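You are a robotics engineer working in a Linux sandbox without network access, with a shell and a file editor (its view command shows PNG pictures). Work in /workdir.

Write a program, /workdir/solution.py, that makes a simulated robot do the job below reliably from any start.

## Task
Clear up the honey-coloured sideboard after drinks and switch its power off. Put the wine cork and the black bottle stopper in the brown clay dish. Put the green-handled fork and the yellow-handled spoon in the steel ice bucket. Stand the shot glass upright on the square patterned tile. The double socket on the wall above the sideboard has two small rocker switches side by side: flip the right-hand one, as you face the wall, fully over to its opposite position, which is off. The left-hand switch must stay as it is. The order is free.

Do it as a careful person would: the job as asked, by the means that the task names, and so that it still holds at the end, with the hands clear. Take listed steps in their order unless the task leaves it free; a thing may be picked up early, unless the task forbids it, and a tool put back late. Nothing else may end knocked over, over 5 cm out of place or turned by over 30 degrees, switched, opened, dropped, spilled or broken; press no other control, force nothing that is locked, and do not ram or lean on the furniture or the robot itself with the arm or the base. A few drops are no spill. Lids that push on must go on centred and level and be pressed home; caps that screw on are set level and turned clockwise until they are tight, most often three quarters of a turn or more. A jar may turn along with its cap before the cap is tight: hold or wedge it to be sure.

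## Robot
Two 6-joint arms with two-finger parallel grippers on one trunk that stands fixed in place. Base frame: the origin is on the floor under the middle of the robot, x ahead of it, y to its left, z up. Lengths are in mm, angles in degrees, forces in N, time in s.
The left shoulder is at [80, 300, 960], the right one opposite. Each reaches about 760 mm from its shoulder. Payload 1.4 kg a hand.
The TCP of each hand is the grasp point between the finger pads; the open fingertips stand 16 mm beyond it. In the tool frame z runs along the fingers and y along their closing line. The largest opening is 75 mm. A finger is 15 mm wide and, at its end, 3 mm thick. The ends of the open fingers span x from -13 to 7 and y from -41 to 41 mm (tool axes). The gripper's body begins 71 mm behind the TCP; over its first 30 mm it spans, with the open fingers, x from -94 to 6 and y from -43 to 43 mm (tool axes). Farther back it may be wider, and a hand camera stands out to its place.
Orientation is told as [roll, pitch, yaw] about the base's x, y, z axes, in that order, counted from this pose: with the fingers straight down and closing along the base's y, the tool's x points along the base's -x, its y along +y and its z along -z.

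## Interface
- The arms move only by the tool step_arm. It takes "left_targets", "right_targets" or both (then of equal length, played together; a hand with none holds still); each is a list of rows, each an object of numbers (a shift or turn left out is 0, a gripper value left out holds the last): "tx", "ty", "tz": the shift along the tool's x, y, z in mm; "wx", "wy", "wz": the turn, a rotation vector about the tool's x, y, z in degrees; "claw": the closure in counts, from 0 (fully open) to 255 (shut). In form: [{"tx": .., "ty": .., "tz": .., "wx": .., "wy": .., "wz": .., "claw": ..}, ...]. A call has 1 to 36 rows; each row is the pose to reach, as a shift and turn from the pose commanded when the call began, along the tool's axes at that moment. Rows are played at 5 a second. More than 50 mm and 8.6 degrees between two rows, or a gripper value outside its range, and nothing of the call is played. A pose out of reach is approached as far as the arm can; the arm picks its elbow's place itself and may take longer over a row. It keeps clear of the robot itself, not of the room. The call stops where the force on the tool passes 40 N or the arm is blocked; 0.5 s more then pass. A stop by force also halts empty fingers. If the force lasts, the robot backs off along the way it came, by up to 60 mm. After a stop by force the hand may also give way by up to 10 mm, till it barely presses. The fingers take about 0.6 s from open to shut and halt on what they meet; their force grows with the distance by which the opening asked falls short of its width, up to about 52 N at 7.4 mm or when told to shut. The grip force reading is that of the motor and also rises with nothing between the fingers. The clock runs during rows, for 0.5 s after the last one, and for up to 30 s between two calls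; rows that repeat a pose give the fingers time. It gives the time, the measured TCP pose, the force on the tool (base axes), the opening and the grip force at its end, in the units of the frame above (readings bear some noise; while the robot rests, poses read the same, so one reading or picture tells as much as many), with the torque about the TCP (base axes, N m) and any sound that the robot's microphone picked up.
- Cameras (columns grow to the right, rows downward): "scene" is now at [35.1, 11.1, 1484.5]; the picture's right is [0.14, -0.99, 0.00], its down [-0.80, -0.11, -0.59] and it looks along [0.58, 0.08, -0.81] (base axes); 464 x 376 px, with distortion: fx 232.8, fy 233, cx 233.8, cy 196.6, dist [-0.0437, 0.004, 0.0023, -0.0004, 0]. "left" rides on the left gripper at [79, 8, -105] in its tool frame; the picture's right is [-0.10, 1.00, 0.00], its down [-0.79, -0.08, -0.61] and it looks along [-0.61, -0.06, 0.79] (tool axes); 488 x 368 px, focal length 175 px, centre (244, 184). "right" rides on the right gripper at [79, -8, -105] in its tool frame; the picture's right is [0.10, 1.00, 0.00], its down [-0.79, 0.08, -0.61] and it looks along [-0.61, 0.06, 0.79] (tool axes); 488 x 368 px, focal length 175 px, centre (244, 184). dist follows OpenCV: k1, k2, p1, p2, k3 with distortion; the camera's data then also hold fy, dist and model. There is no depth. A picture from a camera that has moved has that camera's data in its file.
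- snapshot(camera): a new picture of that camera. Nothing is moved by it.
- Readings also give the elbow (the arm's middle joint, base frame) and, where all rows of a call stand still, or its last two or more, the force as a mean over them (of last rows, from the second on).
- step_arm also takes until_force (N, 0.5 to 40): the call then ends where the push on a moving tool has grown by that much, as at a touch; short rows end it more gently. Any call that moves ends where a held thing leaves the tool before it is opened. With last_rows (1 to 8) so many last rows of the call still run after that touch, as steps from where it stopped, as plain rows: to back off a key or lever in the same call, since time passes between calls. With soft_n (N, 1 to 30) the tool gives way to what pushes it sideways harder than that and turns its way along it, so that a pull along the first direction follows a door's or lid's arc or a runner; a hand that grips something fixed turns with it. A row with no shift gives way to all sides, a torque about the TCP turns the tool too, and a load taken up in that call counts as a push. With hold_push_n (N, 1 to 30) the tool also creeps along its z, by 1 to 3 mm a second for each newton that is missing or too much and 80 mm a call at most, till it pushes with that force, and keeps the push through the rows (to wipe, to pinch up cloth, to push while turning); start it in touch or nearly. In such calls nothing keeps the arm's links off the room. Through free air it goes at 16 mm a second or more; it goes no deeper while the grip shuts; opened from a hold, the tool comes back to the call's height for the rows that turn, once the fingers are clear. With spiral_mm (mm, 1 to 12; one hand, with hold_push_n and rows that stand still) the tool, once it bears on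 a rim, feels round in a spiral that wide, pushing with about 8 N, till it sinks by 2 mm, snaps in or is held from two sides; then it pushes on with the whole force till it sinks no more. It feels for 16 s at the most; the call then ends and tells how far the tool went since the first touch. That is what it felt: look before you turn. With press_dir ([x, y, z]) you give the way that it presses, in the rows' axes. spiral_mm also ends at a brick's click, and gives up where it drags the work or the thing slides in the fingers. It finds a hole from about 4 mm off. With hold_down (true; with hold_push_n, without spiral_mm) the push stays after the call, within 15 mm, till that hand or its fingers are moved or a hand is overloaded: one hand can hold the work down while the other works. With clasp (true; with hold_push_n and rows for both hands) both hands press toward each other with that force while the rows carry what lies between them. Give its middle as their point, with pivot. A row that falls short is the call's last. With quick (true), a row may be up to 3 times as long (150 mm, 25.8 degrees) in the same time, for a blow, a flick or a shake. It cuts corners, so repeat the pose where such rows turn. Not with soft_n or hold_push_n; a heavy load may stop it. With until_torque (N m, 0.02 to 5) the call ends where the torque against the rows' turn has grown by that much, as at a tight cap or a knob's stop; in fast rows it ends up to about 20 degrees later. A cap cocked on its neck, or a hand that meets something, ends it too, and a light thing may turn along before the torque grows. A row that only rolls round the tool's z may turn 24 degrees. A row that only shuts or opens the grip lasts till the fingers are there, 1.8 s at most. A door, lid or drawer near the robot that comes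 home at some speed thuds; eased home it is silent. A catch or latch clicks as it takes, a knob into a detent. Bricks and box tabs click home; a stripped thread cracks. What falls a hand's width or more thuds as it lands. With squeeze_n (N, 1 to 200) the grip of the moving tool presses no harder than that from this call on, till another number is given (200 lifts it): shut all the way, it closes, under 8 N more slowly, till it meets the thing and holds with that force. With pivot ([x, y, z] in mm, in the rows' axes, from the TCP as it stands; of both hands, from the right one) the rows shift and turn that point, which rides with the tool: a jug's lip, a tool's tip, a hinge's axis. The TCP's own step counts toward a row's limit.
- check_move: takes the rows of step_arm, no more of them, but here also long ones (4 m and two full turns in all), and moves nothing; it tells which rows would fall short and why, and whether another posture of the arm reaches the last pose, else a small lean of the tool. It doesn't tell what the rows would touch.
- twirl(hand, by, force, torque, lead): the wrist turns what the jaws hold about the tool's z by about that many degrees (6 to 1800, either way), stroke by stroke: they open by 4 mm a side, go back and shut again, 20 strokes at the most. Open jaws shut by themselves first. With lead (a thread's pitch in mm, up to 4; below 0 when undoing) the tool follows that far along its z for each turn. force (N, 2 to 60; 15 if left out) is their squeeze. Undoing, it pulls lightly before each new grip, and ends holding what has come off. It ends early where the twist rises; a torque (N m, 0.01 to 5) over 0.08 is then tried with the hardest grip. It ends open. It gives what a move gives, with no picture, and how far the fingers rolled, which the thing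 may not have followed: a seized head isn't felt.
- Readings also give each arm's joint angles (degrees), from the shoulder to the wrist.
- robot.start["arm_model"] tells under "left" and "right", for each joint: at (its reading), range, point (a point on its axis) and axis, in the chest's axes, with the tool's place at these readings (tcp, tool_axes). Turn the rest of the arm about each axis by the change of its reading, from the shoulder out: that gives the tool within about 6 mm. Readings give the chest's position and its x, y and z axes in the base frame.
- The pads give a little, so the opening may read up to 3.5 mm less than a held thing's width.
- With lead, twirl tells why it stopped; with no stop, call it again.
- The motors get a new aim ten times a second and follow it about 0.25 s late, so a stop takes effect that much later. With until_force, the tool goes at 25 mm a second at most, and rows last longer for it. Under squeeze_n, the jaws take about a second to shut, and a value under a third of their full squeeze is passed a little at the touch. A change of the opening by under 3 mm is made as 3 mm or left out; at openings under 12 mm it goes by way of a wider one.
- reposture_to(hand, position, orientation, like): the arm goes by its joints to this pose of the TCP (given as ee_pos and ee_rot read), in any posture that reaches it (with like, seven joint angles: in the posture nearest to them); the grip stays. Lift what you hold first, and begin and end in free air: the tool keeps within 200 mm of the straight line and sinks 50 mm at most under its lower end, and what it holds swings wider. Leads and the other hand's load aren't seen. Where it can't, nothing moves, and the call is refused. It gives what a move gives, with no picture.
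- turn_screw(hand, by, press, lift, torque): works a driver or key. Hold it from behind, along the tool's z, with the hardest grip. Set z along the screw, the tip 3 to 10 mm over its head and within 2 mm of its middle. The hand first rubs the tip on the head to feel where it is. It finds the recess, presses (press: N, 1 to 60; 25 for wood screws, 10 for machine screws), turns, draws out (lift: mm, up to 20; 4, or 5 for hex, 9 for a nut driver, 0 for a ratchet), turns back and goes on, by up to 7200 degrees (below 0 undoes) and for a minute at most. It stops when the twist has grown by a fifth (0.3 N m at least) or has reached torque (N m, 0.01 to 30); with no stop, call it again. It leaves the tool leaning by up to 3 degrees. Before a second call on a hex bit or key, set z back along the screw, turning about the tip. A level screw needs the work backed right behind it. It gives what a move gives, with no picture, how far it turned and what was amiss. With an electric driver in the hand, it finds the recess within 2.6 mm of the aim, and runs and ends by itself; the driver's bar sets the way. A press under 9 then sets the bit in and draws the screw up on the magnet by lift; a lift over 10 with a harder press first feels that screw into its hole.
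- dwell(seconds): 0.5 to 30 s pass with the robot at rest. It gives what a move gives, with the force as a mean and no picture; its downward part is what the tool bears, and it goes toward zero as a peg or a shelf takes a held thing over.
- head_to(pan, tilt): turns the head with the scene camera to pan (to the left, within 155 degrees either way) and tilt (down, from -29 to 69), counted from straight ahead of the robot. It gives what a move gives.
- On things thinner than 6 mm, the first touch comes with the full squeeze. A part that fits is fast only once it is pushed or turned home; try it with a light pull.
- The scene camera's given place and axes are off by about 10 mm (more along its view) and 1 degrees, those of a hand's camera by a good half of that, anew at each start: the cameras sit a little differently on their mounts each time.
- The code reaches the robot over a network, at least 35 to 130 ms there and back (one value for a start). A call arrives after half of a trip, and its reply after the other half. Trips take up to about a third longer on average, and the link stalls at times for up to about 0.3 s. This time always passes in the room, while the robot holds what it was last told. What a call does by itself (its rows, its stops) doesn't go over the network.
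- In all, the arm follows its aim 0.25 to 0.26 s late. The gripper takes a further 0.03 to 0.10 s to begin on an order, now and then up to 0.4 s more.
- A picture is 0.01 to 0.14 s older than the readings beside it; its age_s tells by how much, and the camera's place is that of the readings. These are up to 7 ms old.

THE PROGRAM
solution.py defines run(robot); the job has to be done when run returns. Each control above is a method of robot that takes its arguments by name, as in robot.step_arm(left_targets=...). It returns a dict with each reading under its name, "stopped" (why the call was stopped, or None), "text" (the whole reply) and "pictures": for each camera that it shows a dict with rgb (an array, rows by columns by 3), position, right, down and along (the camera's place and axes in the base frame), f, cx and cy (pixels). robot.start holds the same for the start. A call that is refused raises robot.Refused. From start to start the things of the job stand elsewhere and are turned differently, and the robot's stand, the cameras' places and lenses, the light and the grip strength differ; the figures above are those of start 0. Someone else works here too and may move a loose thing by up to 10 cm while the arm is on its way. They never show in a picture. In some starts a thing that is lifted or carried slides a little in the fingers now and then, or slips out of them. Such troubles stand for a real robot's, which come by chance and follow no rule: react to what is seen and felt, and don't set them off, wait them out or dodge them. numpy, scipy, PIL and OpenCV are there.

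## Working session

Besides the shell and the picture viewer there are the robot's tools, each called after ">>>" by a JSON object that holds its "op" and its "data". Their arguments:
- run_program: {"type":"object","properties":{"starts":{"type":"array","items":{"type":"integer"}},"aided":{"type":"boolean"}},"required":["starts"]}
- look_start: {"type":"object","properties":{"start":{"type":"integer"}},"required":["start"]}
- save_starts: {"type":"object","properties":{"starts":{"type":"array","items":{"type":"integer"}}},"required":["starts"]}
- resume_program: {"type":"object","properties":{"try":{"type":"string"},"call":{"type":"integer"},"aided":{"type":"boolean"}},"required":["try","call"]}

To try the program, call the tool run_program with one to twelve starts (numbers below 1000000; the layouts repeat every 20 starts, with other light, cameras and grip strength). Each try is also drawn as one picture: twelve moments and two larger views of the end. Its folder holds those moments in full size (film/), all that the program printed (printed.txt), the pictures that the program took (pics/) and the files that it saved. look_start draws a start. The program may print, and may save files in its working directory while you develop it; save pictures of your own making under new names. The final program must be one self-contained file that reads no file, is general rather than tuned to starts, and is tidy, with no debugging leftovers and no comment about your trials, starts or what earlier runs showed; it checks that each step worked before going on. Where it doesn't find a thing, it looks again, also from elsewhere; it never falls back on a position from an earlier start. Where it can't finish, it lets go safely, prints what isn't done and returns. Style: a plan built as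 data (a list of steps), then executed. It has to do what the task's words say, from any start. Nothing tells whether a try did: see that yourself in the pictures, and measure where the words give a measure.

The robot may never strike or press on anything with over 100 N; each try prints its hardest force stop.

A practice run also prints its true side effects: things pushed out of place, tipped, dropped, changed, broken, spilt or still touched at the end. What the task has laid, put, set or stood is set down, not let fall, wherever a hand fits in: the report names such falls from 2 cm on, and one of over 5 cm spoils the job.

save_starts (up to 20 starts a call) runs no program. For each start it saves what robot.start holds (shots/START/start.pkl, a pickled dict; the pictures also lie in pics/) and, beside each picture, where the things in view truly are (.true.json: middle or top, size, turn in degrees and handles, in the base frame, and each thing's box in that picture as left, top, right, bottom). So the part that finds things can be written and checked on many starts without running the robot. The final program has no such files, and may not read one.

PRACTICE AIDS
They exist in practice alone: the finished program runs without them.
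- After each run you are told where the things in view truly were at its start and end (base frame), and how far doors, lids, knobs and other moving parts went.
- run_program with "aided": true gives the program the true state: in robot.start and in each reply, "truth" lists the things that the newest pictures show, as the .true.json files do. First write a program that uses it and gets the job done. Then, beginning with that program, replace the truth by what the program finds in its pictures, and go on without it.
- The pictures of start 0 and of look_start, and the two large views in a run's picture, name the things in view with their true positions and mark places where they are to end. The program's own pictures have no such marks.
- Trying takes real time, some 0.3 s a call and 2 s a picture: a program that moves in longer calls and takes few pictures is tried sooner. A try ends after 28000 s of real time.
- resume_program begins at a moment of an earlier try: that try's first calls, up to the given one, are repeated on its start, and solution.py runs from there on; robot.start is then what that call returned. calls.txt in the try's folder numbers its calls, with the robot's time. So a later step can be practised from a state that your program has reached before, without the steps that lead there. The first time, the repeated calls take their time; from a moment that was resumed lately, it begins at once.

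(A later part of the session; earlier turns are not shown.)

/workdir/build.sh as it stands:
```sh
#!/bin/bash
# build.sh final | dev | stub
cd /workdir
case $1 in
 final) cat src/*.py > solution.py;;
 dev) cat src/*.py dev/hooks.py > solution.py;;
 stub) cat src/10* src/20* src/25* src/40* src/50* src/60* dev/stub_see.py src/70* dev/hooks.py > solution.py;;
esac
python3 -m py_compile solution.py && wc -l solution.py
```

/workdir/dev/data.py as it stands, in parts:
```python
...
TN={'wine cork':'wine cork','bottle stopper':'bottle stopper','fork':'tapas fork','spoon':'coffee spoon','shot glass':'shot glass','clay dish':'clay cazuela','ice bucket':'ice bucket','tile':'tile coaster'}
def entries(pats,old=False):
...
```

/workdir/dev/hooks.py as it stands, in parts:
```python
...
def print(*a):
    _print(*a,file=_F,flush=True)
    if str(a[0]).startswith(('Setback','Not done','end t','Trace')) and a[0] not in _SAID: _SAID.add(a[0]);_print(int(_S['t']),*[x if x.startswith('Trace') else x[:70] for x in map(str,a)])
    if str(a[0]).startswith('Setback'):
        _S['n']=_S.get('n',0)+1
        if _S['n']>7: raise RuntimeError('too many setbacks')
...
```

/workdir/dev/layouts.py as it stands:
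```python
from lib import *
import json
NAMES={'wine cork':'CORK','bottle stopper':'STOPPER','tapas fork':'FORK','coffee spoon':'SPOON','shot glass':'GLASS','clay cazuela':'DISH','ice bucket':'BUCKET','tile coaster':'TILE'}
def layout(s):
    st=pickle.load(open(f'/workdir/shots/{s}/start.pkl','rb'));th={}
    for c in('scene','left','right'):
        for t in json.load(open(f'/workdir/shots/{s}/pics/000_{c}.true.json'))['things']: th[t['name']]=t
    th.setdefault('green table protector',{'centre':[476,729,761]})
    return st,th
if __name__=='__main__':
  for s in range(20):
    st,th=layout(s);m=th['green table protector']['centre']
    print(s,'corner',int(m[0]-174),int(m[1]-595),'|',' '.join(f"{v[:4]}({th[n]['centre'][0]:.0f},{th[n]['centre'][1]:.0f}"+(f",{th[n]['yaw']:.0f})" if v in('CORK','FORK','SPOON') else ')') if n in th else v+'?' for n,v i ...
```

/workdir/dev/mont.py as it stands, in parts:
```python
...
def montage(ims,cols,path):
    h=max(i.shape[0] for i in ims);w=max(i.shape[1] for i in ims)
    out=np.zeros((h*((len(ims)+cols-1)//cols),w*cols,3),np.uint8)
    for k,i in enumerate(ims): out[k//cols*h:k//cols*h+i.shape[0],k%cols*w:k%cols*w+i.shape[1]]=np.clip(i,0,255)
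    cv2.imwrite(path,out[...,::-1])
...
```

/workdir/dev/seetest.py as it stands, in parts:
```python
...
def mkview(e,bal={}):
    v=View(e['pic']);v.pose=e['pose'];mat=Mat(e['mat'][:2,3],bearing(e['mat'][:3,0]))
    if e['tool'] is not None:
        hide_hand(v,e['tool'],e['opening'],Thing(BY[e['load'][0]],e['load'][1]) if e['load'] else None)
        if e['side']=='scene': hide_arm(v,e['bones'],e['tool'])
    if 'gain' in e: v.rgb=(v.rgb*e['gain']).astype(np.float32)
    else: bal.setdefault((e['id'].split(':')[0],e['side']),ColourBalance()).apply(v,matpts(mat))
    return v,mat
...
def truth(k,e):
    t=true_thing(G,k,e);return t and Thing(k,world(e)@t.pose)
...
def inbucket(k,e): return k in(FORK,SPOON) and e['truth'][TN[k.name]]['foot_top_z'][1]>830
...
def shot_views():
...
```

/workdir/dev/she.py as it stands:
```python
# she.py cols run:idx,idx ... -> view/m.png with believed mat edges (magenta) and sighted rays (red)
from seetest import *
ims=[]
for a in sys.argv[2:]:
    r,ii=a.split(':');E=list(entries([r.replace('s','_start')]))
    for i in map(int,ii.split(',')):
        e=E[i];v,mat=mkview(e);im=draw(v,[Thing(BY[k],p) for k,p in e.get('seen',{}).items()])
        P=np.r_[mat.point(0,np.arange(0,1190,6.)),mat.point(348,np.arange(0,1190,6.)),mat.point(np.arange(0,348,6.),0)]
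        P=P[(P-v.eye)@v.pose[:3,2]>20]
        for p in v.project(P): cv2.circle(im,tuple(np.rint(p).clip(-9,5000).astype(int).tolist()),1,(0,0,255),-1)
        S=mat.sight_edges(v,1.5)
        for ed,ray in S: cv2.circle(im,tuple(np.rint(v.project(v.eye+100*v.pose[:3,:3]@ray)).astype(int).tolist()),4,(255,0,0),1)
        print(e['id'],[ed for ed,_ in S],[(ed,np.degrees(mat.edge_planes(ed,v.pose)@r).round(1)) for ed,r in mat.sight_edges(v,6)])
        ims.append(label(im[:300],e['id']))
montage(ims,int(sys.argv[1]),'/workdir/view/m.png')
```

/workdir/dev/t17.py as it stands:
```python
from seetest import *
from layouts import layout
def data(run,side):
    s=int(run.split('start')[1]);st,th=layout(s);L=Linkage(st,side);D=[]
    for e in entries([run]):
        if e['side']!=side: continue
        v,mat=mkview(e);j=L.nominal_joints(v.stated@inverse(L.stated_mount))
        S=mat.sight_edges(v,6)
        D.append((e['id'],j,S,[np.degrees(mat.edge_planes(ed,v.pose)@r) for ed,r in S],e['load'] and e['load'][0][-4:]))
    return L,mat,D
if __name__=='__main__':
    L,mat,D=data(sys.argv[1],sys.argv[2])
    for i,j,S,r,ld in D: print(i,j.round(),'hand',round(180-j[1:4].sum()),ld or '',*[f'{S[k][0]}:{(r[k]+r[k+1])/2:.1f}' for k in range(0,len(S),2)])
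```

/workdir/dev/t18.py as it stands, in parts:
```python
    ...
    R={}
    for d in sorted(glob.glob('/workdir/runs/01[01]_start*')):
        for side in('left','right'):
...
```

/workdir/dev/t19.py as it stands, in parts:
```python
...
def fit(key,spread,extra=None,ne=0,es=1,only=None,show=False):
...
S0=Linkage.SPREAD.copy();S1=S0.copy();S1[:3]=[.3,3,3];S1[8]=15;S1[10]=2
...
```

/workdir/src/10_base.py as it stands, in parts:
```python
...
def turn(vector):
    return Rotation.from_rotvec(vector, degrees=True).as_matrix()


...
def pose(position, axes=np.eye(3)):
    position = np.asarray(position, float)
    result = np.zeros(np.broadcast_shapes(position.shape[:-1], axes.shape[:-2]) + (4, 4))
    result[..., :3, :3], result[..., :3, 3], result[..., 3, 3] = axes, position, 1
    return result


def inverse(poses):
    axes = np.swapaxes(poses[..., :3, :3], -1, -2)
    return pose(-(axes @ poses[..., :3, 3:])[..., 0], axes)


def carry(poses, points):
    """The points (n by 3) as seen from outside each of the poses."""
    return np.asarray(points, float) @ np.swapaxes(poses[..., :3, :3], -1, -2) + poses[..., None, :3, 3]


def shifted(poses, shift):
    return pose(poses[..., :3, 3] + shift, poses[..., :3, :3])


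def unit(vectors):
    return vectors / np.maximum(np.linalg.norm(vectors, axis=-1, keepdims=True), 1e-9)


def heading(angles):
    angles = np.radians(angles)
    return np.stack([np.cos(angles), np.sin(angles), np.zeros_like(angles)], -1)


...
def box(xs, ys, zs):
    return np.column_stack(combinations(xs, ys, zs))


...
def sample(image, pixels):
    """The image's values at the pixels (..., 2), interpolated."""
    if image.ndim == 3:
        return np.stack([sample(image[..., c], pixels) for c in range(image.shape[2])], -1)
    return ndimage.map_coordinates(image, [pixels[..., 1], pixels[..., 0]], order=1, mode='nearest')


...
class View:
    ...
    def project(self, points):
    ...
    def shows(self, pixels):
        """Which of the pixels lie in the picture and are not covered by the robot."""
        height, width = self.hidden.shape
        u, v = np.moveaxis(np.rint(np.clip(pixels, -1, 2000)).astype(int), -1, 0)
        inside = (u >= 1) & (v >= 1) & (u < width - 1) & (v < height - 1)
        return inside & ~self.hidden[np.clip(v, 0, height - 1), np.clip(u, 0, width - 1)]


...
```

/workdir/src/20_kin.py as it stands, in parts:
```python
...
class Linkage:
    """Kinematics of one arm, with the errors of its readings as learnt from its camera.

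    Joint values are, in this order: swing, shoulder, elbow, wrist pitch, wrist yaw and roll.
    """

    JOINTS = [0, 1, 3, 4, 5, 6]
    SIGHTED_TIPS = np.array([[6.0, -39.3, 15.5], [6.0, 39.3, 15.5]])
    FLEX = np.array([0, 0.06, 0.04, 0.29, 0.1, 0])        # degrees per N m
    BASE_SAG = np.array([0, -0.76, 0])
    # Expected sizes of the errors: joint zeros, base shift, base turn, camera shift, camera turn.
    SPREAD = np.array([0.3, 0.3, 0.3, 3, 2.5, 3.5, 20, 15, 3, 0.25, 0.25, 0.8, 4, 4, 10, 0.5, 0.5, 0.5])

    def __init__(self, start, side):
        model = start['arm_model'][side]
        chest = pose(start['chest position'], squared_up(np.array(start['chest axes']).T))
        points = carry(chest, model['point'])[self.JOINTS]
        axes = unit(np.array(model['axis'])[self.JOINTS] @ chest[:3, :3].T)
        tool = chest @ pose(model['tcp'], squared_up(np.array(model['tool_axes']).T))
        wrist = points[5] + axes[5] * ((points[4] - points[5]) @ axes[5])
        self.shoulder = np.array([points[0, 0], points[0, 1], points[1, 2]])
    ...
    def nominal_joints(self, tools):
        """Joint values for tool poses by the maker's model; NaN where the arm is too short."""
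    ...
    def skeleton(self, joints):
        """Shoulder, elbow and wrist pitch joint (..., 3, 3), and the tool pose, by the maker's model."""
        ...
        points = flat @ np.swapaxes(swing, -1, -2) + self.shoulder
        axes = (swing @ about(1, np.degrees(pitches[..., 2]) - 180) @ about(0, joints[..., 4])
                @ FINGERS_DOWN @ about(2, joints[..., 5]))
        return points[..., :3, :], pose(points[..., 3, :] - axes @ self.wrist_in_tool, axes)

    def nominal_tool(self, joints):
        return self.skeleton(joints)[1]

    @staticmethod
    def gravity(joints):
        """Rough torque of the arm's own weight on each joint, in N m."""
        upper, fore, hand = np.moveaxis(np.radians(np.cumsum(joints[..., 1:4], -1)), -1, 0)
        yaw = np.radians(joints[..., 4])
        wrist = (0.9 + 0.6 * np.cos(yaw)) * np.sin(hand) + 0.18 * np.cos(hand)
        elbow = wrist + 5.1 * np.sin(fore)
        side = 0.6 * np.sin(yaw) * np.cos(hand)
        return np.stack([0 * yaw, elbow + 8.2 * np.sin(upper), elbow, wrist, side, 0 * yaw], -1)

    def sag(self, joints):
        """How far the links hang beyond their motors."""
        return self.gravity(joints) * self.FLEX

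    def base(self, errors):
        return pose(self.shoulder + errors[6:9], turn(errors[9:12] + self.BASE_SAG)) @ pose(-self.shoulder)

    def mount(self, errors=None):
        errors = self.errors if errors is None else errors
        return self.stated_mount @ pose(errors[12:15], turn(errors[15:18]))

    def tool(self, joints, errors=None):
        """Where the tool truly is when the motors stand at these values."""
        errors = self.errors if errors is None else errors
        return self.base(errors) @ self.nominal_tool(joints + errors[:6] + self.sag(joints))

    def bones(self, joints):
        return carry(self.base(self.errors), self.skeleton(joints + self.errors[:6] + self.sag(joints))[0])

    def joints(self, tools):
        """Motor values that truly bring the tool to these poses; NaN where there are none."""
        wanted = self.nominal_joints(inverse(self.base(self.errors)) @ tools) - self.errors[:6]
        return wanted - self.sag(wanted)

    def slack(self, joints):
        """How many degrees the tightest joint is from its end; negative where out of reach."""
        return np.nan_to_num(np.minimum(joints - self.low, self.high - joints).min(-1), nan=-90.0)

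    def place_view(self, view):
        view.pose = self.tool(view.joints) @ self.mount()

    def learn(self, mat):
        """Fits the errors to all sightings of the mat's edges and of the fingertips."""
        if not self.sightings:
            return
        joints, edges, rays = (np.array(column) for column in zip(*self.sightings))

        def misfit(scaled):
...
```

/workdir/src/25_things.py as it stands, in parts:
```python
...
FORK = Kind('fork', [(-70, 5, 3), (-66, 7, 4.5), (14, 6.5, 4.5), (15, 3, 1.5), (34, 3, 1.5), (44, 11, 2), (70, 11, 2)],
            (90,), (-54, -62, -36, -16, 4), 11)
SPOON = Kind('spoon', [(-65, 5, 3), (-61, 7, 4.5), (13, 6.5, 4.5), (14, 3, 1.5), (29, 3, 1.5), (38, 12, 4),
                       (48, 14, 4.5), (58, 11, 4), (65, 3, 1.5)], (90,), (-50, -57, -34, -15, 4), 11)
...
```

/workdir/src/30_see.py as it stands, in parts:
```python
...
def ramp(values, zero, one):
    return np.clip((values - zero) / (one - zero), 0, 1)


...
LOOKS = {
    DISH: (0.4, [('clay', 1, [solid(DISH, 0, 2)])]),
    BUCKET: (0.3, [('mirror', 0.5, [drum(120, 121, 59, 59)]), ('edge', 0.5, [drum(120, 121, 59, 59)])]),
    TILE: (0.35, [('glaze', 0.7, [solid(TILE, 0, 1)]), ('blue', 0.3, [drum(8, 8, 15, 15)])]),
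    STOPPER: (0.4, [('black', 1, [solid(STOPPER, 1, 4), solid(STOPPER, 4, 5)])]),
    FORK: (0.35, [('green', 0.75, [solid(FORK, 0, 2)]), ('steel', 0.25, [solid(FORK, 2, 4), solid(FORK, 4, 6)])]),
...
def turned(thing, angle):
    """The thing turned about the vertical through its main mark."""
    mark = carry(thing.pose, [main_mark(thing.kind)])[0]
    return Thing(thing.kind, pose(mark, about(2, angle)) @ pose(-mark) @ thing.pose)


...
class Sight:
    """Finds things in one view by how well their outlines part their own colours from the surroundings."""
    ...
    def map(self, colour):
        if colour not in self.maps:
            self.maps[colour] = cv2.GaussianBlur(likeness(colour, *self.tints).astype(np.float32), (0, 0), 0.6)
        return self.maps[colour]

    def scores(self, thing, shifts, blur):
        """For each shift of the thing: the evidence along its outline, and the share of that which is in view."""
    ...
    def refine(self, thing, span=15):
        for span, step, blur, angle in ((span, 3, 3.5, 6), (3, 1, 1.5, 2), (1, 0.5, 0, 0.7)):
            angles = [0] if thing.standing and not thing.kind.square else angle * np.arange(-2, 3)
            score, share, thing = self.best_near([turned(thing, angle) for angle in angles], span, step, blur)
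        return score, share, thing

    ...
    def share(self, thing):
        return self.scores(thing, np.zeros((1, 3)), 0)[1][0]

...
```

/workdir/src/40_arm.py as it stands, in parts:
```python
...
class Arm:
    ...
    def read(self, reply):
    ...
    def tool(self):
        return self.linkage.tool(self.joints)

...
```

```bash
cd /workdir && ./build.sh dev; cd dev && export OMP_NUM_THREADS=1 OPENBLAS_NUM_THREADS=1; cat > t21.py <<'E'
from t17 import *
np.set_printoptions(legacy='1.25')
for side in('left','right'):
    L,mat,D=data('012_start9',side)
    for i,j,S,r,ld in D[8:]: print(i,j.round(),'hand',round(180-j[1:4].sum()),*[f'{S[k][0]}:{r[k]:.1f},{r[k+1]:.1f}' for k in range(0,len(S),2)])
E
python3 t21.py; python3 she.py 3 012s9:33,35,37,38,41,43 >/dev/null
```

```text
1921 solution.py
012s9:22 [-35.   7. 107.  28.   3.  79.] hand 38 0:0.1,0.2 1:0.0,0.0 2:-0.1,-0.1
012s9:23 [-33.  22.  89.  32.   3.  80.] hand 38 0:0.1,0.2 1:0.2,-0.2 2:-0.2,-0.2
012s9:24 [-33.  34.  70.  38.   3.  80.] hand 38 0:0.1,0.1 1:-0.2,-0.2 2:-0.3,-0.3
012s9:25 [-33.  47.  48.  47.   2.  81.] hand 38 0:0.2,0.2 1:-0.1,-0.1 2:-0.3,-0.3
012s9:26 [-32.  62.  20.  59.   2.  81.] hand 39 0:0.2,0.3 1:0.1,-0.1
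012s9:27 [-27.  43.  49.  50.  -1.  -0.] hand 38 1:-0.1,-0.2 2:-0.1,-0.2
012s9:28 [-27.  26.  76.  39.  -1.  -0.] hand 39 1:-0.0,-0.1 2:0.1,0.0
012s9:29 [-27.  11.  96.  34.  -2.   0.] hand 39 0:-0.1,-0.0 1:-0.0,0.0 2:0.0,-0.0
012s9:30 [  6.  -3. 117.  20.   3.  78.] hand 46 0:-0.1,-0.2 1:-0.1,-0.1 2:-0.2,-0.0
012s9:31 [  8.  11. 102.  21.   2.  80.] hand 47 1:-0.3,-0.3 2:-0.4,-0.2
012s9:32 [ 8. 23. 85. 25.  2. 80.] hand 47 1:-0.2,-0.2 2:-0.2,-0.1
012s9:33 [ 9. 34. 69. 30.  1. 81.] hand 47 1:0.4,0.4 2:-0.3,-0.3
012s9:34 [ 9. 44. 52. 37.  1. 81.] hand 47 1:2.0,1.9 2:-0.4,-0.4
012s9:35 [ 9. 53. 36. 44.  1. 81.] hand 47 1:3.7,3.6
012s9:36 [14. 46. 43. 44. -2. -0.] hand 47 1:1.9,2.3
012s9:37 [14. 30. 68. 35. -2.  0.] hand 47 1:0.2,0.2
012s9:38 [15. 15. 89. 28. -3. -0.] hand 47 1:-0.0,0.2 2:0.1,0.0
012s9:39 [ 14.   0. 107.  26.  -2.   0.] hand 47 1:0.0,0.2 2:0.2,0.2Traceback (most recent call last):
  File "/workdir/dev/she.py", line 7, in <module>
    e=E[i];v,mat=mkview(e);im=draw(v,[Thing(BY[k],p) for k,p in e.get('seen',{}).items()])
      ~^^^
IndexError: list index out of range
```

View /workdir/view/m.png

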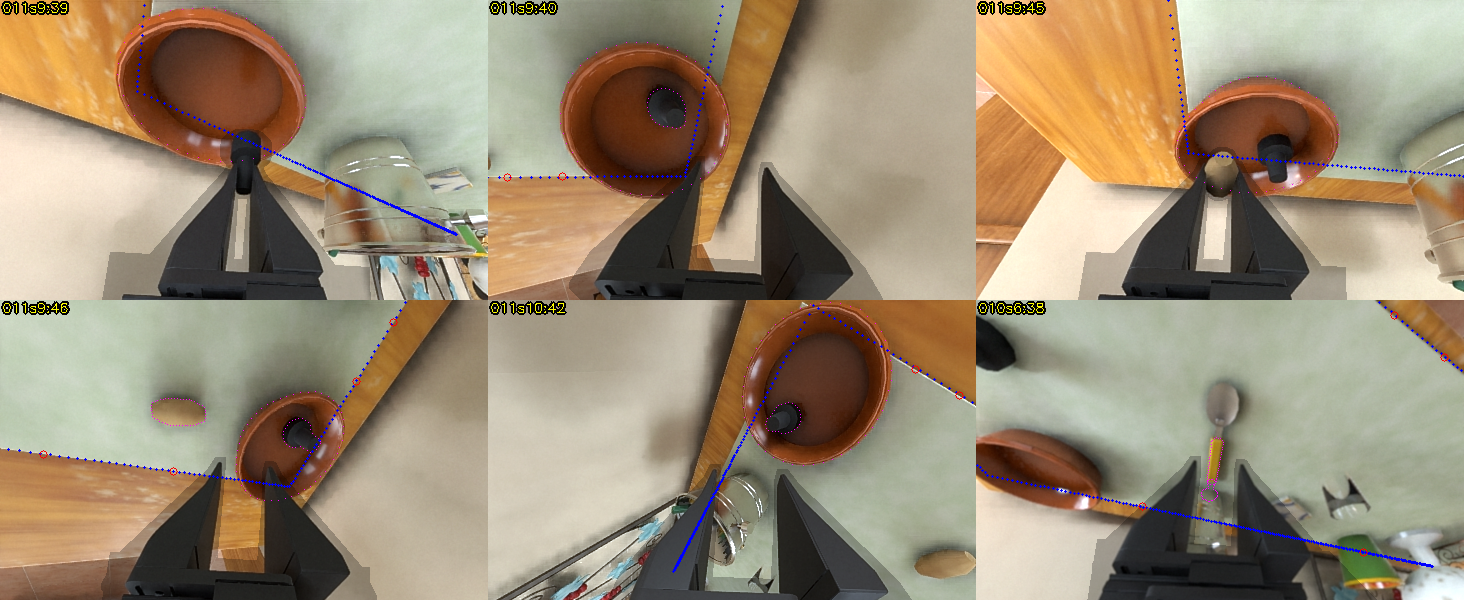

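```bash
cd /workdir/dev && export OMP_NUM_THREADS=1 OPENBLAS_NUM_THREADS=1; sed -i "s/01\[01\]_start/01[012]_start/" t18.py; python3 t18.py >/dev/null; cat > t22.py <<'E'
from t19 import *
np.set_printoptions(legacy='1.25')
def dist(L,J): return np.sqrt(L.upper**2+L.fore**2+2*L.upper*L.fore*np.cos(np.radians(J[:,2])))
def mk(d0,way,what='wrist'):
    def f(L,J,e,p):
        T=L.tool(J,e)
        d=dist(L,J) if what=='wrist' else np.linalg.norm(L.nominal_tool(J)[:,:3,3]-L.shoulder,axis=1)
        B=L.skeleton(J)[0]
        u={'x':np.array([1.,0,0]),'rad':heading(J[:,0]),'arm':unit(B[:,2]-B[:,0])}[way]
        return shifted(T,-p[0]*np.maximum(d-d0,0)[:,None]/80*u)
    return f
if __name__=='__main__':
  for key in [('011_start9','right'),('012_start9','right'),('011_start10','right')]:
    print(key)
    for a in [(380,'x'),(400,'x'),(420,'x'),(440,'x'),(420,'rad'),(420,'arm'),(500,'x','tcp'),(550,'x','tcp')]:
        e,p,r,cal=fit(key,S0,mk(*a),1,15);print('  ',a,e[[3,6,7,8]].round(1),p,'res',np.percentile(np.abs(r),[50,90,100]))
E
python3 t22.py
```

```text
('011_start9', 'right')
   (380, 'x') [ 6.7 15.5  6.1 -0.9] [9.46] res [0.18 0.69 1.76]
   (400, 'x') [ 6.7 15.5  6.  -1.4] [15.18] res [0.16 0.6  1.73]
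   (420, 'x') [ 6.7 15.2  2.8 -3.5] [19.78] res [0.16 0.6  1.29]
   (440, 'x') [ 6.7 15.   2.8 -3.4] [27.62] res [0.16 0.53 1.31]
   (420, 'rad') [ 6.1 18.5  0.3  2.1] [21.16] res [0.14 0.43 1.05]
   (420, 'arm') [ 6.7 19.   2.1 -0.2] [19.84] res [0.11 0.39 0.99]
   (500, 'x', 'tcp') [ 6.9 15.1  3.  -4. ] [10.47] res [0.15 0.74 1.42]
   (550, 'x', 'tcp') [ 6.7 14.9  2.8 -3.7] [15.78] res [0.15 0.88 1.71]
('012_start9', 'right')
   (380, 'x') [ 7.3 20.6  2.1 -1.3] [10.17] res [0.17 0.47 1.75]
   (400, 'x') [ 7.3 20.9  2.1 -1.1] [14.58] res [0.15 0.36 1.59]
   (420, 'x') [ 7.  18.9 -0.1 -3.1] [19.25] res [0.1  0.31 1.  ]
   (440, 'x') [ 6.9 18.2 -0.  -2.4] [26.63] res [0.12 0.33 0.42]
   (420, 'rad') [ 7.  19.   0.3 -2.4] [19.47] res [0.09 0.28 0.98]
   (420, 'arm') [ 7.1 19.1  0.1 -3.1] [17.46] res [0.1  0.3  0.77]
   (500, 'x', 'tcp') [ 7.  19.   0.1 -3.4] [7.54] res [0.11 0.41 0.93]
   (550, 'x', 'tcp') [ 7.1 18.8  0.5 -3.1] [12.93] res [0.11 0.35 0.89]
('011_start10', 'right')
   (380, 'x') [  6.3  61.6 -13.   -3.8] [6.75] res [0.15 0.45 1.14]
   (400, 'x') [  6.1  61.3 -13.4  -2. ] [8.57] res [0.14 0.48 0.99]
   (420, 'x') [  6.   60.6 -14.2  -1.2] [11.32] res [0.09 0.51 0.94]
   (440, 'x') [  6.   60.9 -15.   -1. ] [15.77] res [0.09 0.49 0.94]
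   (420, 'rad') [  5.7  63.9 -17.4  -1.5] [12.56] res [0.1  0.35 0.88]
   (420, 'arm') [  5.8  63.5 -16.8  -2. ] [10.68] res [0.11 0.4  0.94]
   (500, 'x', 'tcp') [  5.9  59.1 -13.4  -2.7] [5.03] res [0.11 0.48 1.01]
   (550, 'x', 'tcp') [  5.9  59.4 -13.8  -2.1] [7.2] res [0.12 0.47 1.04]
```

```bash
cd /workdir/dev && export OMP_NUM_THREADS=1 OPENBLAS_NUM_THREADS=1; cat > t23.py <<'E'
from t22 import *
o=[]
for key in R:
    J=R[key][3][0]
    if J[:,2].min()>50: continue
    e,p,r,cal=fit(key,S0,mk(435,'arm'),1,15);e0,_,r0,_=fit(key,S0)
    s=int(key[0].split('start')[1]);m=layout(s)[1]['green table protector']['centre'];off=(R[key][2]@[0,(-300 if key[1]=='right' else 300)-m[1]+595,0,1])[0]-(m[0]-174)
    o.append((e[3].round(1),key[0][-7:],key[1],'bx',(e[6]-off).round(),'k',p.round(1),'n',(J[:,2]<50).sum(),np.percentile(np.abs(r0),[90,97]),np.percentile(np.abs(r),[90,97])))
for x in sorted(o,key=lambda x:x[0]): print(*x)
E
python3 t23.py
```

```text
-4.8 start12 left bx -21.0 k [0.1] n 8 [0.17 1.22] [0.17 1.22]
-2.4 _start8 left bx -8.0 k [1.] n 30 [0.16 1.49] [0.15 1.45]
-2.3 _start6 left bx -11.0 k [-0.7] n 8 [0.26 2.17] [0.27 2.18]
-1.8 _start0 right bx -5.0 k [0.4] n 4 [0.3  0.46] [0.29 0.46]
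-1.2 _start7 left bx -5.0 k [-0.5] n 26 [0.17 0.24] [0.18 0.24]
-1.2 _start9 left bx -3.0 k [0.8] n 14 [0.16 0.25] [0.16 0.25]
-1.1 _start9 left bx -5.0 k [-1.1] n 26 [0.17 0.22] [0.16 0.22]
-0.8 _start1 right bx -1.0 k [0.2] n 12 [0.24 0.38] [0.23 0.37]
-0.3 _start1 left bx -2.0 k [-1.] n 14 [0.17 0.22] [0.17 0.21]
-0.1 _start8 right bx 4.0 k [-0.1] n 24 [0.26 0.51] [0.26 0.51]
0.2 _start4 right bx 4.0 k [-0.3] n 16 [0.3  0.41] [0.3  0.41]
0.8 _start3 left bx 4.0 k [-0.3] n 18 [0.17 0.44] [0.17 0.45]
0.9 start17 right bx 7.0 k [1.5] n 8 [0.31 0.45] [0.29 0.47]
1.8 _start6 right bx 11.0 k [0.4] n 20 [0.2  0.39] [0.2  0.39]
1.9 _start4 left bx 10.0 k [1.3] n 12 [0.18 0.28] [0.17 0.24]
2.2 start12 right bx 11.0 k [-0.6] n 18 [0.19 0.33] [0.19 0.32]
2.5 start11 right bx 13.0 k [-0.] n 12 [0.22 0.48] [0.22 0.48]
2.6 _start0 left bx 12.0 k [-0.3] n 18 [0.18 0.3 ] [0.18 0.3 ]
2.8 start10 left bx 12.0 k [-0.4] n 38 [0.2  0.63] [0.19 0.63]
3.7 start17 left bx 17.0 k [-0.4] n 2 [0.21 0.72] [0.21 0.74]
3.8 start11 left bx 15.0 k [0.] n 30 [0.21 0.38] [0.22 0.38]
4.2 _start3 right bx 16.0 k [3.] n 16 [0.29 0.4 ] [0.26 0.36]
5.8 start10 right bx 26.0 k [13.7] n 12 [0.55 1.21] [0.39 0.64]
6.7 _start9 right bx 30.0 k [25.2] n 18 [1.04 2.57] [0.39 0.64]
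6.9 _start9 right bx 29.0 k [22.2] n 4 [0.39 1.97] [0.32 0.39]
```

```bash
cd /workdir && python3 - <<'E'
p='src/20_kin.py';s=open(p).read()
s=s.replace('''    # Expected sizes of the errors: joint zeros, base shift, base turn, camera shift, camera turn.
    SPREAD = np.array([0.3, 0.3, 0.3, 3, 2.5, 3.5, 20, 15, 3, 0.25, 0.25, 0.8, 4, 4, 10, 0.5, 0.5, 0.5])
''','''    LONG_SPAN = 435.0                                     # from shoulder to wrist; beyond it the arm may fall short
    # Expected sizes of the errors: joint zeros, base shift, base turn, camera shift, camera turn, stretch.
    SPREAD = np.array([0.3, 0.3, 0.3, 3, 2.5, 3.5, 20, 15, 3, 0.25, 0.25, 1, 4, 4, 10, 0.5, 0.5, 0.5, 0.02])
''')
old=s[s.index('    def base(self, errors)'):s.index('    def slack(')]
new='''    @staticmethod
    def stretch(errors):
        """The share of its way beyond the long span that the arm truly goes; less with a wrist zero that is far off."""
        return 1 + errors[18] - 0.095 * max(errors[3] - 3.9, 0)

    def stretched(self, joints, share):
        """The joint values with the way beyond the long span scaled by the share."""
        squares, product = self.upper ** 2 + self.fore ** 2, 2 * self.upper * self.fore
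        span = np.sqrt(squares + product * np.cos(np.radians(joints[..., 2:3])))
        cosine = ((span + (share - 1) * np.maximum(span - self.LONG_SPAN, 0)) ** 2 - squares) / product
        bend = np.degrees(np.arccos(np.minimum(cosine, 1))) - joints[..., 2:3]
        part = self.fore / (self.upper + self.fore)
        return joints + bend * [0, -part, 1, part - 1, 0, 0]

    def links(self, joints, errors):
        """Where the joints truly stand when the motors stand at these values."""
        return self.stretched(joints, self.stretch(errors)) + errors[:6] + self.sag(joints)

    def base(self, errors):
        return pose(self.shoulder + errors[6:9], turn(errors[9:12] + self.BASE_SAG)) @ pose(-self.shoulder)

    def mount(self, errors=None):
        errors = self.errors if errors is None else errors
        return self.stated_mount @ pose(errors[12:15], turn(errors[15:18]))

    def tool(self, joints, errors=None):
        """Where the tool truly is when the motors stand at these values."""
        errors = self.errors if errors is None else errors
        return self.base(errors) @ self.nominal_tool(self.links(joints, errors))

    def bones(self, joints):
        return carry(self.base(self.errors), self.skeleton(self.links(joints, self.errors))[0])

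    def joints(self, tools):
        """Motor values that truly bring the tool to these poses; NaN where there are none."""
        wanted = self.nominal_joints(inverse(self.base(self.errors)) @ tools) - self.errors[:6]
        joints = self.stretched(wanted - self.sag(wanted), 1 / self.stretch(self.errors))
        return np.where(joints[..., 2:3] > 0.1, joints, np.nan)

'''
s=s.replace(old,new);open(p,'w').write(s)
E
cd dev; export OMP_NUM_THREADS=1 OPENBLAS_NUM_THREADS=1; cat > t24.py <<'E'
from t17 import *
np.set_printoptions(legacy='1.25')
L=Linkage(layout(9)[0],'right');L.errors[3]=6.8;L.errors[18]=.02
for e3 in (6.8,0):
  L.errors[3]=e3
  J=np.array([[10,50,e,40,5,20.] for e in(100,70,60,40,25,12,5,1)])
  print(np.abs(L.joints(L.tool(J))-J).max(1), np.linalg.norm((L.tool(L.joints(L.tool(J)))-L.tool(J))[:,:3,3],axis=1))
E
python3 t24.py; python3 t18.py | grep -E "start(9|10|3) right"; sed -n '/take spoon/,$p' ../runs/010_start6/debug.txt | head -32 | cut -c1-130
```

```text
[0.   0.01 0.01 0.02 0.03 0.06 0.22  nan] [0.03 0.05 0.09 0.23 0.29 0.32 0.32  nan]
[0.   0.01 0.01 0.01 0.01 0.01 4.01 8.01] [0.03 0.05 0.04 0.03 0.06 0.1  0.13 0.14]
010_start3 right [ 0.   0.1  0.2  3.5 -1.3 -0.7 -3.2 13.1  0.3] min elbow 28.0 max res 0.9
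011_start10 right [  0.1   0.1   0.3   6.1  -1.3  -1.2  64.9 -17.   -2.2] min elbow 34.0 max res 1.2
011_start9 right [ 0.1  0.1  0.3  6.6  1.7  1.  19.7 -1.3 -2.2] min elbow 29.0 max res 0.9
012_start9 right [ 0.1  0.1  0.4  6.6  1.7  1.1 20.5 -1.4 -2. ] min elbow 36.0 max res 1.2
217 take spoon right [478.9 -64.2 767.5]
  254 #32 right poon 3,2  in: fork
  258 #33 right poon 2,-0  in: fork
  262 grip 0 -> 13.0 33.5 at [524.7 -55.9 781.5] tilt 30.0
264 set_down spoon mat
  lower left 1.5 [ 2.6 -0.3  2.4] open 13.0
  278 grip 26 -> 25.9 0.1 at [ 512.2 -121.3  781.4] tilt 31.0
280 lookout [ 465.8 -133.4  767.5]
  285 #34 right tile 1,1 | poon -0,1  in: fork
285 survey
  293 #35 scene dish 1,2 | cket 5,2 | tile 2,3 | pper -1,3 | poon -0,2 | cork -1,2 | lass 4,3  in: fork
293 take spoon right [ 465.8 -132.4  767.5]
  328 #36 right dish -1,1 | pper -1,4 | poon -10,-3  in: fork
Setback: no way to take the spoon
  342 grip 52 -> 51.8 0.0 at [ 500.6 -123.5  845.5] tilt 15.0
344 survey
  349 #37 scene dish 1,2 | cket 5,1 | tile 2,2 | pper -1,3 | poon -0,1 | cork -1,2 | lass 4,3  in: fork
349 take spoon right [507.5 -86.5 767.5]
  372 #38 right poon 53,14  in: fork
  379 #39 right poon 51,13  in: fork
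  settle miss [1.9 2.  0.9] [-0.1 -0.6 -0.1]
  387 grip 0 -> 13.0 33.9 at [515.5 -83.9 780.9] tilt 23.0
389 set_down spoon mat
  lower left 1.0 [ 0.2 -1.   1.5] open 13.0
  406 grip 26 -> 25.9 0.1 at [ 463.3 -119.5  781. ] tilt 23.0
408 lookout [436.4 -73.1 767.5]
  411 #40 right tile 2,4 | poon -25,46 | lass 1,4  in: fork
411 survey
  418 #41 scene dish 1,1 | cket 5,2 | tile 2,3 | pper -1,3 | poon -24,44 | cork -0,2 | lass 4,3  in: fork
418 take bottle stopper right [ 492.5 -280.6  783. ]
  427 #42 right pper -1,1 | cork 0,0  in: fork
  433 #43 right pper -1,1 | cork 1,1  in: fork
```

```bash
cd /workdir/dev; export OMP_NUM_THREADS=1 OPENBLAS_NUM_THREADS=1; cat > t25.py <<'E'
from seetest import *
np.set_printoptions(legacy='1.25')
E=list(entries(['010_start6']));ims=[]
for i in (38,39,40,41):
    e=E[i];v,mat=mkview(e);S=Sight(v,mat);tr=truth(SPOON,e)
    for t in (tr,turned(tr,180)):
        sc,sh,f=S.refine(t);parts=[]
        for m in LOOKS[SPOON][1]:
            old=LOOKS[SPOON];LOOKS[SPOON]=(0,[(m[0],1,m[2])]);parts.append(np.ravel(S.scores(f,np.zeros((1,3)),0)));LOOKS[SPOON]=old
        print(i,round(sc,2),round(sh,2),(f.position-t.position).round(),parts)
    c=v.project(tr.position).astype(int);h=70 if i<41 else 35
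    for im in (v.rgb,255*np.dstack([S.map('yellow'),S.map('steel'),v.hidden*1.])): ims.append(cv2.resize(np.pad(im,((80,80),(80,80),(0,0)))[c[1]+80-h:c[1]+80+h,c[0]+80-h:c[0]+80+h],(210,210)))
montage(ims,4,'/workdir/view/m.png')
E
python3 t25.py
```

```text
38 0.58 1.0 [4. 1. 0.] [array([0.74, 1.  ]), array([0.11, 1.  ])]
38 0.58 1.0 [3. 0. 0.] [array([0.75, 1.  ]), array([0.1, 1. ])]
39 0.6 1.0 [4. 0. 0.] [array([0.75, 1.  ]), array([0.13, 1.  ])]
39 0.57 1.0 [ 1. -1.  0.] [array([0.75, 1.  ]), array([0.01, 1.  ])]
40 0.83 0.81 [0. 0. 0.] [array([0.88, 1.  ]), array([0.02, 0.23])]
40 0.67 1.0 [0. 0. 0.] [array([0.88, 1.  ]), array([0.04, 1.  ])]
41 0.71 1.0 [1. 0. 0.] [array([0.8, 1. ]), array([0.43, 1.  ])]
41 0.63 1.0 [ 2. -1.  0.] [array([0.8, 1. ]), array([0.12, 1.  ])]
```

View /workdir/view/m.png

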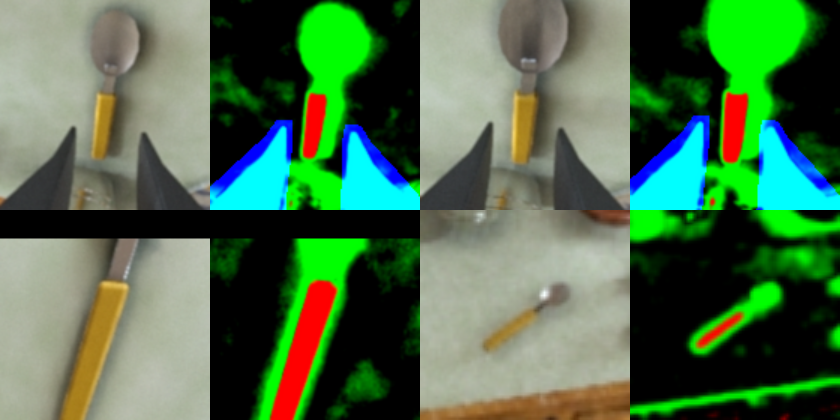

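```bash
cd /workdir/dev; export OMP_NUM_THREADS=1 OPENBLAS_NUM_THREADS=1; cat > t26.py <<'E'
from seetest import *
import itertools
np.set_printoptions(legacy='1.25')
def dull(s,r,y): return ramp(np.abs(r),.5,.3)*ramp(np.abs(y),.55,.35)
def dev(s,r,y): return np.hypot(s/3,np.hypot(r,np.minimum(y,0)))
V={'steel':None,'s2':lambda s,r,y:ramp(dev(s,r,y),.03,.16)*dull(s,r,y),'s3':lambda s,r,y:ramp(dev(s,r,y),.03,.25)*dull(s,r,y),'s4':lambda s,r,y:np.sqrt(ramp(dev(s,r,y),.02,.3))*dull(s,r,y),'edge':None}
rows=[]
def src():
    for e in entries(['009*','01[01]*']):
        if e['mat'] is None or (e['side']!='scene' and not e['calibrated']): continue
        if not({'fork','spoon'}&set(e.get('seen',{}))): continue
        yield *mkview(e),e
    yield from shot_views()
for v,mat,e in src():
    S=None
    for k in(FORK,SPOON):
        if TN[k.name] not in e['shown'] or inbucket(k,e) or e['load']: continue
        tr=truth(k,e);S=S or Sight(v,mat)
        for n,f in V.items():
            if f: S.maps[n]=cv2.GaussianBlur(f(*S.tints).astype(np.float32),(0,0),.6)
        if S.share(tr)<.6: continue
        sc,sh,t=S.refine(tr)
        if sc<.3: continue
        o=[];old=LOOKS[k]
        for n in V:
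            LOOKS[k]=(0,[(n,1,old[1][1][2])]);a,b=(S.scores(x,box([-1,0,1],[-1,0,1],[0]),0) for x in(t,turned(t,180)));o.append((a[0].max(),b[0].max(),a[1].mean()))
        LOOKS[k]=old;rows.append((e['id'],e['side']=='scene',k.name,np.array(o)))
pickle.dump(rows,open('t26.pkl','wb'))
for head in(True,False):
  for k in('fork','spoon'):
    A=np.array([r[3] for r in rows if r[1]==head and r[2]==k and r[3][0,2]>.6]);print('head' if head else 'hand',k,len(A))
    for i,n in enumerate(V): print('   ',n,np.percentile(A[:,i,0]-A[:,i,1],[0,2,5,10,50]))
    print('    s2+edge',np.percentile((A[:,[1,4],0]-A[:,[1,4],1]).mean(1),[0,2,5,10,50]))
E
time python3 t26.py
```

```text
head fork 104
    steel [-0.04  0.06  0.08  0.12  0.22]
    s2 [-0.09  0.08  0.09  0.12  0.21]
    s3 [-0.06  0.06  0.06  0.09  0.16]
    s4 [-0.04  0.04  0.06  0.08  0.13]
    edge [-0.07 -0.04 -0.01  0.02  0.15]
    s2+edge [-0.05  0.04  0.06  0.08  0.18]
head spoon 128
    steel [0.08 0.1  0.13 0.13 0.19]
    s2 [0.11 0.13 0.13 0.17 0.21]
    s3 [0.06 0.08 0.09 0.1  0.14]
    s4 [0.05 0.07 0.08 0.08 0.11]
    edge [0.   0.03 0.06 0.07 0.18]
    s2+edge [0.09 0.1  0.1  0.13 0.2 ]
hand fork 39
    steel [-0.09 -0.08 -0.07 -0.04  0.03]
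    s2 [-0.02 -0.02 -0.01  0.01  0.09]
    s3 [-0.   -0.    0.    0.01  0.08]
    s4 [-0.03 -0.02 -0.01 -0.    0.05]
    edge [-0.07 -0.05 -0.04 -0.04  0.05]
    s2+edge [-0.01 -0.01  0.    0.01  0.06]
hand spoon 88
    steel [-0.24 -0.18 -0.13 -0.1  -0.01]
    s2 [-0.18 -0.16 -0.1  -0.05  0.02]
    s3 [-0.14 -0.08 -0.06 -0.04  0.01]
    s4 [-0.14 -0.11 -0.07 -0.04 -0.01]
    edge [-0.08 -0.07 -0.05 -0.03  0.09]
    s2+edge [-0.13 -0.08 -0.05 -0.03  0.06]
real	0m31.339s
user	0m30.377s
sys	0m0.289s
```

```bash
cd /workdir/dev; export OMP_NUM_THREADS=1 OPENBLAS_NUM_THREADS=1; python3 - <<'E'
s=open('t26.py').read()
a=s.index("        o=[];old=LOOKS[k]");b=s.index("pickle.dump")
s=s[:a]+'''        o=[]
        P=k.surface[k.surface[:,2]>20]*[0,.7,1]
        for n in list(V)[:4]:
            r=[]
            for x in(t,turned(t,180)):
                px=v.project(carry(x.pose,P));r.append(((1-sample(S.map(n),px))*v.shows(px)).mean())
            o.append(r)
        rows.append((e['id'],e['side']=='scene',k.name,np.array(o)))
for head in(True,False):
  for k in('fork','spoon'):
    Rr=[r for r in rows if r[1]==head and r[2]==k];A=np.array([r[3] for r in Rr]);print('head' if head else 'hand',k,len(A))
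    for i,n in enumerate(list(V)[:4]): print('   ',n,np.percentile(A[:,i,1]-A[:,i,0],[0,2,5,10,50]),'true',np.percentile(A[:,i,0],[50,90,100]))
    print([(r[0],r[3][0]) for r in Rr if r[3][0,1]-r[3][0,0]<.1])
'''
open('t27.py','w').write(s)
E
python3 t27.py
```

```text
head fork 104
    steel [-0.04  0.35  0.57  0.63  0.86] true [0.04 0.11 0.29]
    s2 [-0.17  0.28  0.4   0.46  0.66] true [0.26 0.49 0.58]
    s3 [-0.44  0.16  0.23  0.28  0.41] true [0.54 0.69 0.75]
    s4 [-0.32  0.18  0.28  0.31  0.45] true [0.38 0.49 0.54]
[('shot27', array([0.04, 0.  ], dtype=float32))]
head spoon 128
    steel [0.23 0.47 0.73 0.76 0.92] true [0.02 0.08 0.12]
    s2 [0.21 0.41 0.48 0.52 0.71] true [0.23 0.43 0.54]
    s3 [0.02 0.23 0.29 0.3  0.43] true [0.53 0.66 0.73]
    s4 [0.03 0.27 0.35 0.38 0.51] true [0.37 0.46 0.5 ]
[]
hand fork 66
    steel [-0.02 -0.01  0.01  0.19  0.79] true [0.   0.02 0.2 ]
    s2 [-0.09 -0.05 -0.    0.25  0.83] true [0.03 0.13 0.42]
    s3 [-0.35 -0.21 -0.15  0.01  0.71] true [0.22 0.41 0.66]
    s4 [-0.25 -0.18 -0.12  0.13  0.57] true [0.16 0.3  0.47]
[('009s7:32', array([0.02, 0.01], dtype=float32)), ('010s17:22', array([0.02, 0.  ], dtype=float32)), ('010s3:22', array([0.01, 0.06], dtype=float32)), ('010s6:25', array([0.  , 0.05], dtype=float32)), ('011s10:22', array([0., 0.], dtype=float32)), ('011s4:24', array([0., 0.], dtype=float32))]
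hand spoon 99
    steel [-0.01 -0.01 -0.    0.02  0.95] true [0.   0.01 0.03]
    s2 [-0.22 -0.19 -0.13 -0.05  0.78] true [0.1  0.26 0.34]
    s3 [-0.52 -0.5  -0.37 -0.26  0.54] true [0.39 0.56 0.61]
    s4 [-0.36 -0.35 -0.27 -0.15  0.57] true [0.28 0.38 0.42]
[('009s17:25', array([0.01, 0.  ], dtype=float32)), ('009s2:22', array([0.  , 0.01], dtype=float32)), ('009s2:23', array([0.  , 0.01], dtype=float32)), ('009s7:53', array([0., 0.], dtype=float32)), ('009s7:58', array([0.  , 0.02], dtype=float32)), ('009s7:60', array([0.  , 0.02], dtype=float32)), ('010s17:22', array([0., 0.], dtype=float32)), ('010s17:26', array([0.01, 0.  ], dtype=float32)), ('010s6:36', array([0.  , 0.03], dtype=float32)), ('010s6:38', array([0.  , 0.07], dtype=float32)), ('010s6:39', array([0.  , 0.03], dtype=float32)), ('010s6:45', array([0., 0.], dtype=float32)), ('010s7:22', array([0.01, 0.  ], dtype=float32)), ('010s7:26', array([0., 0.], dtype=float32))]
```

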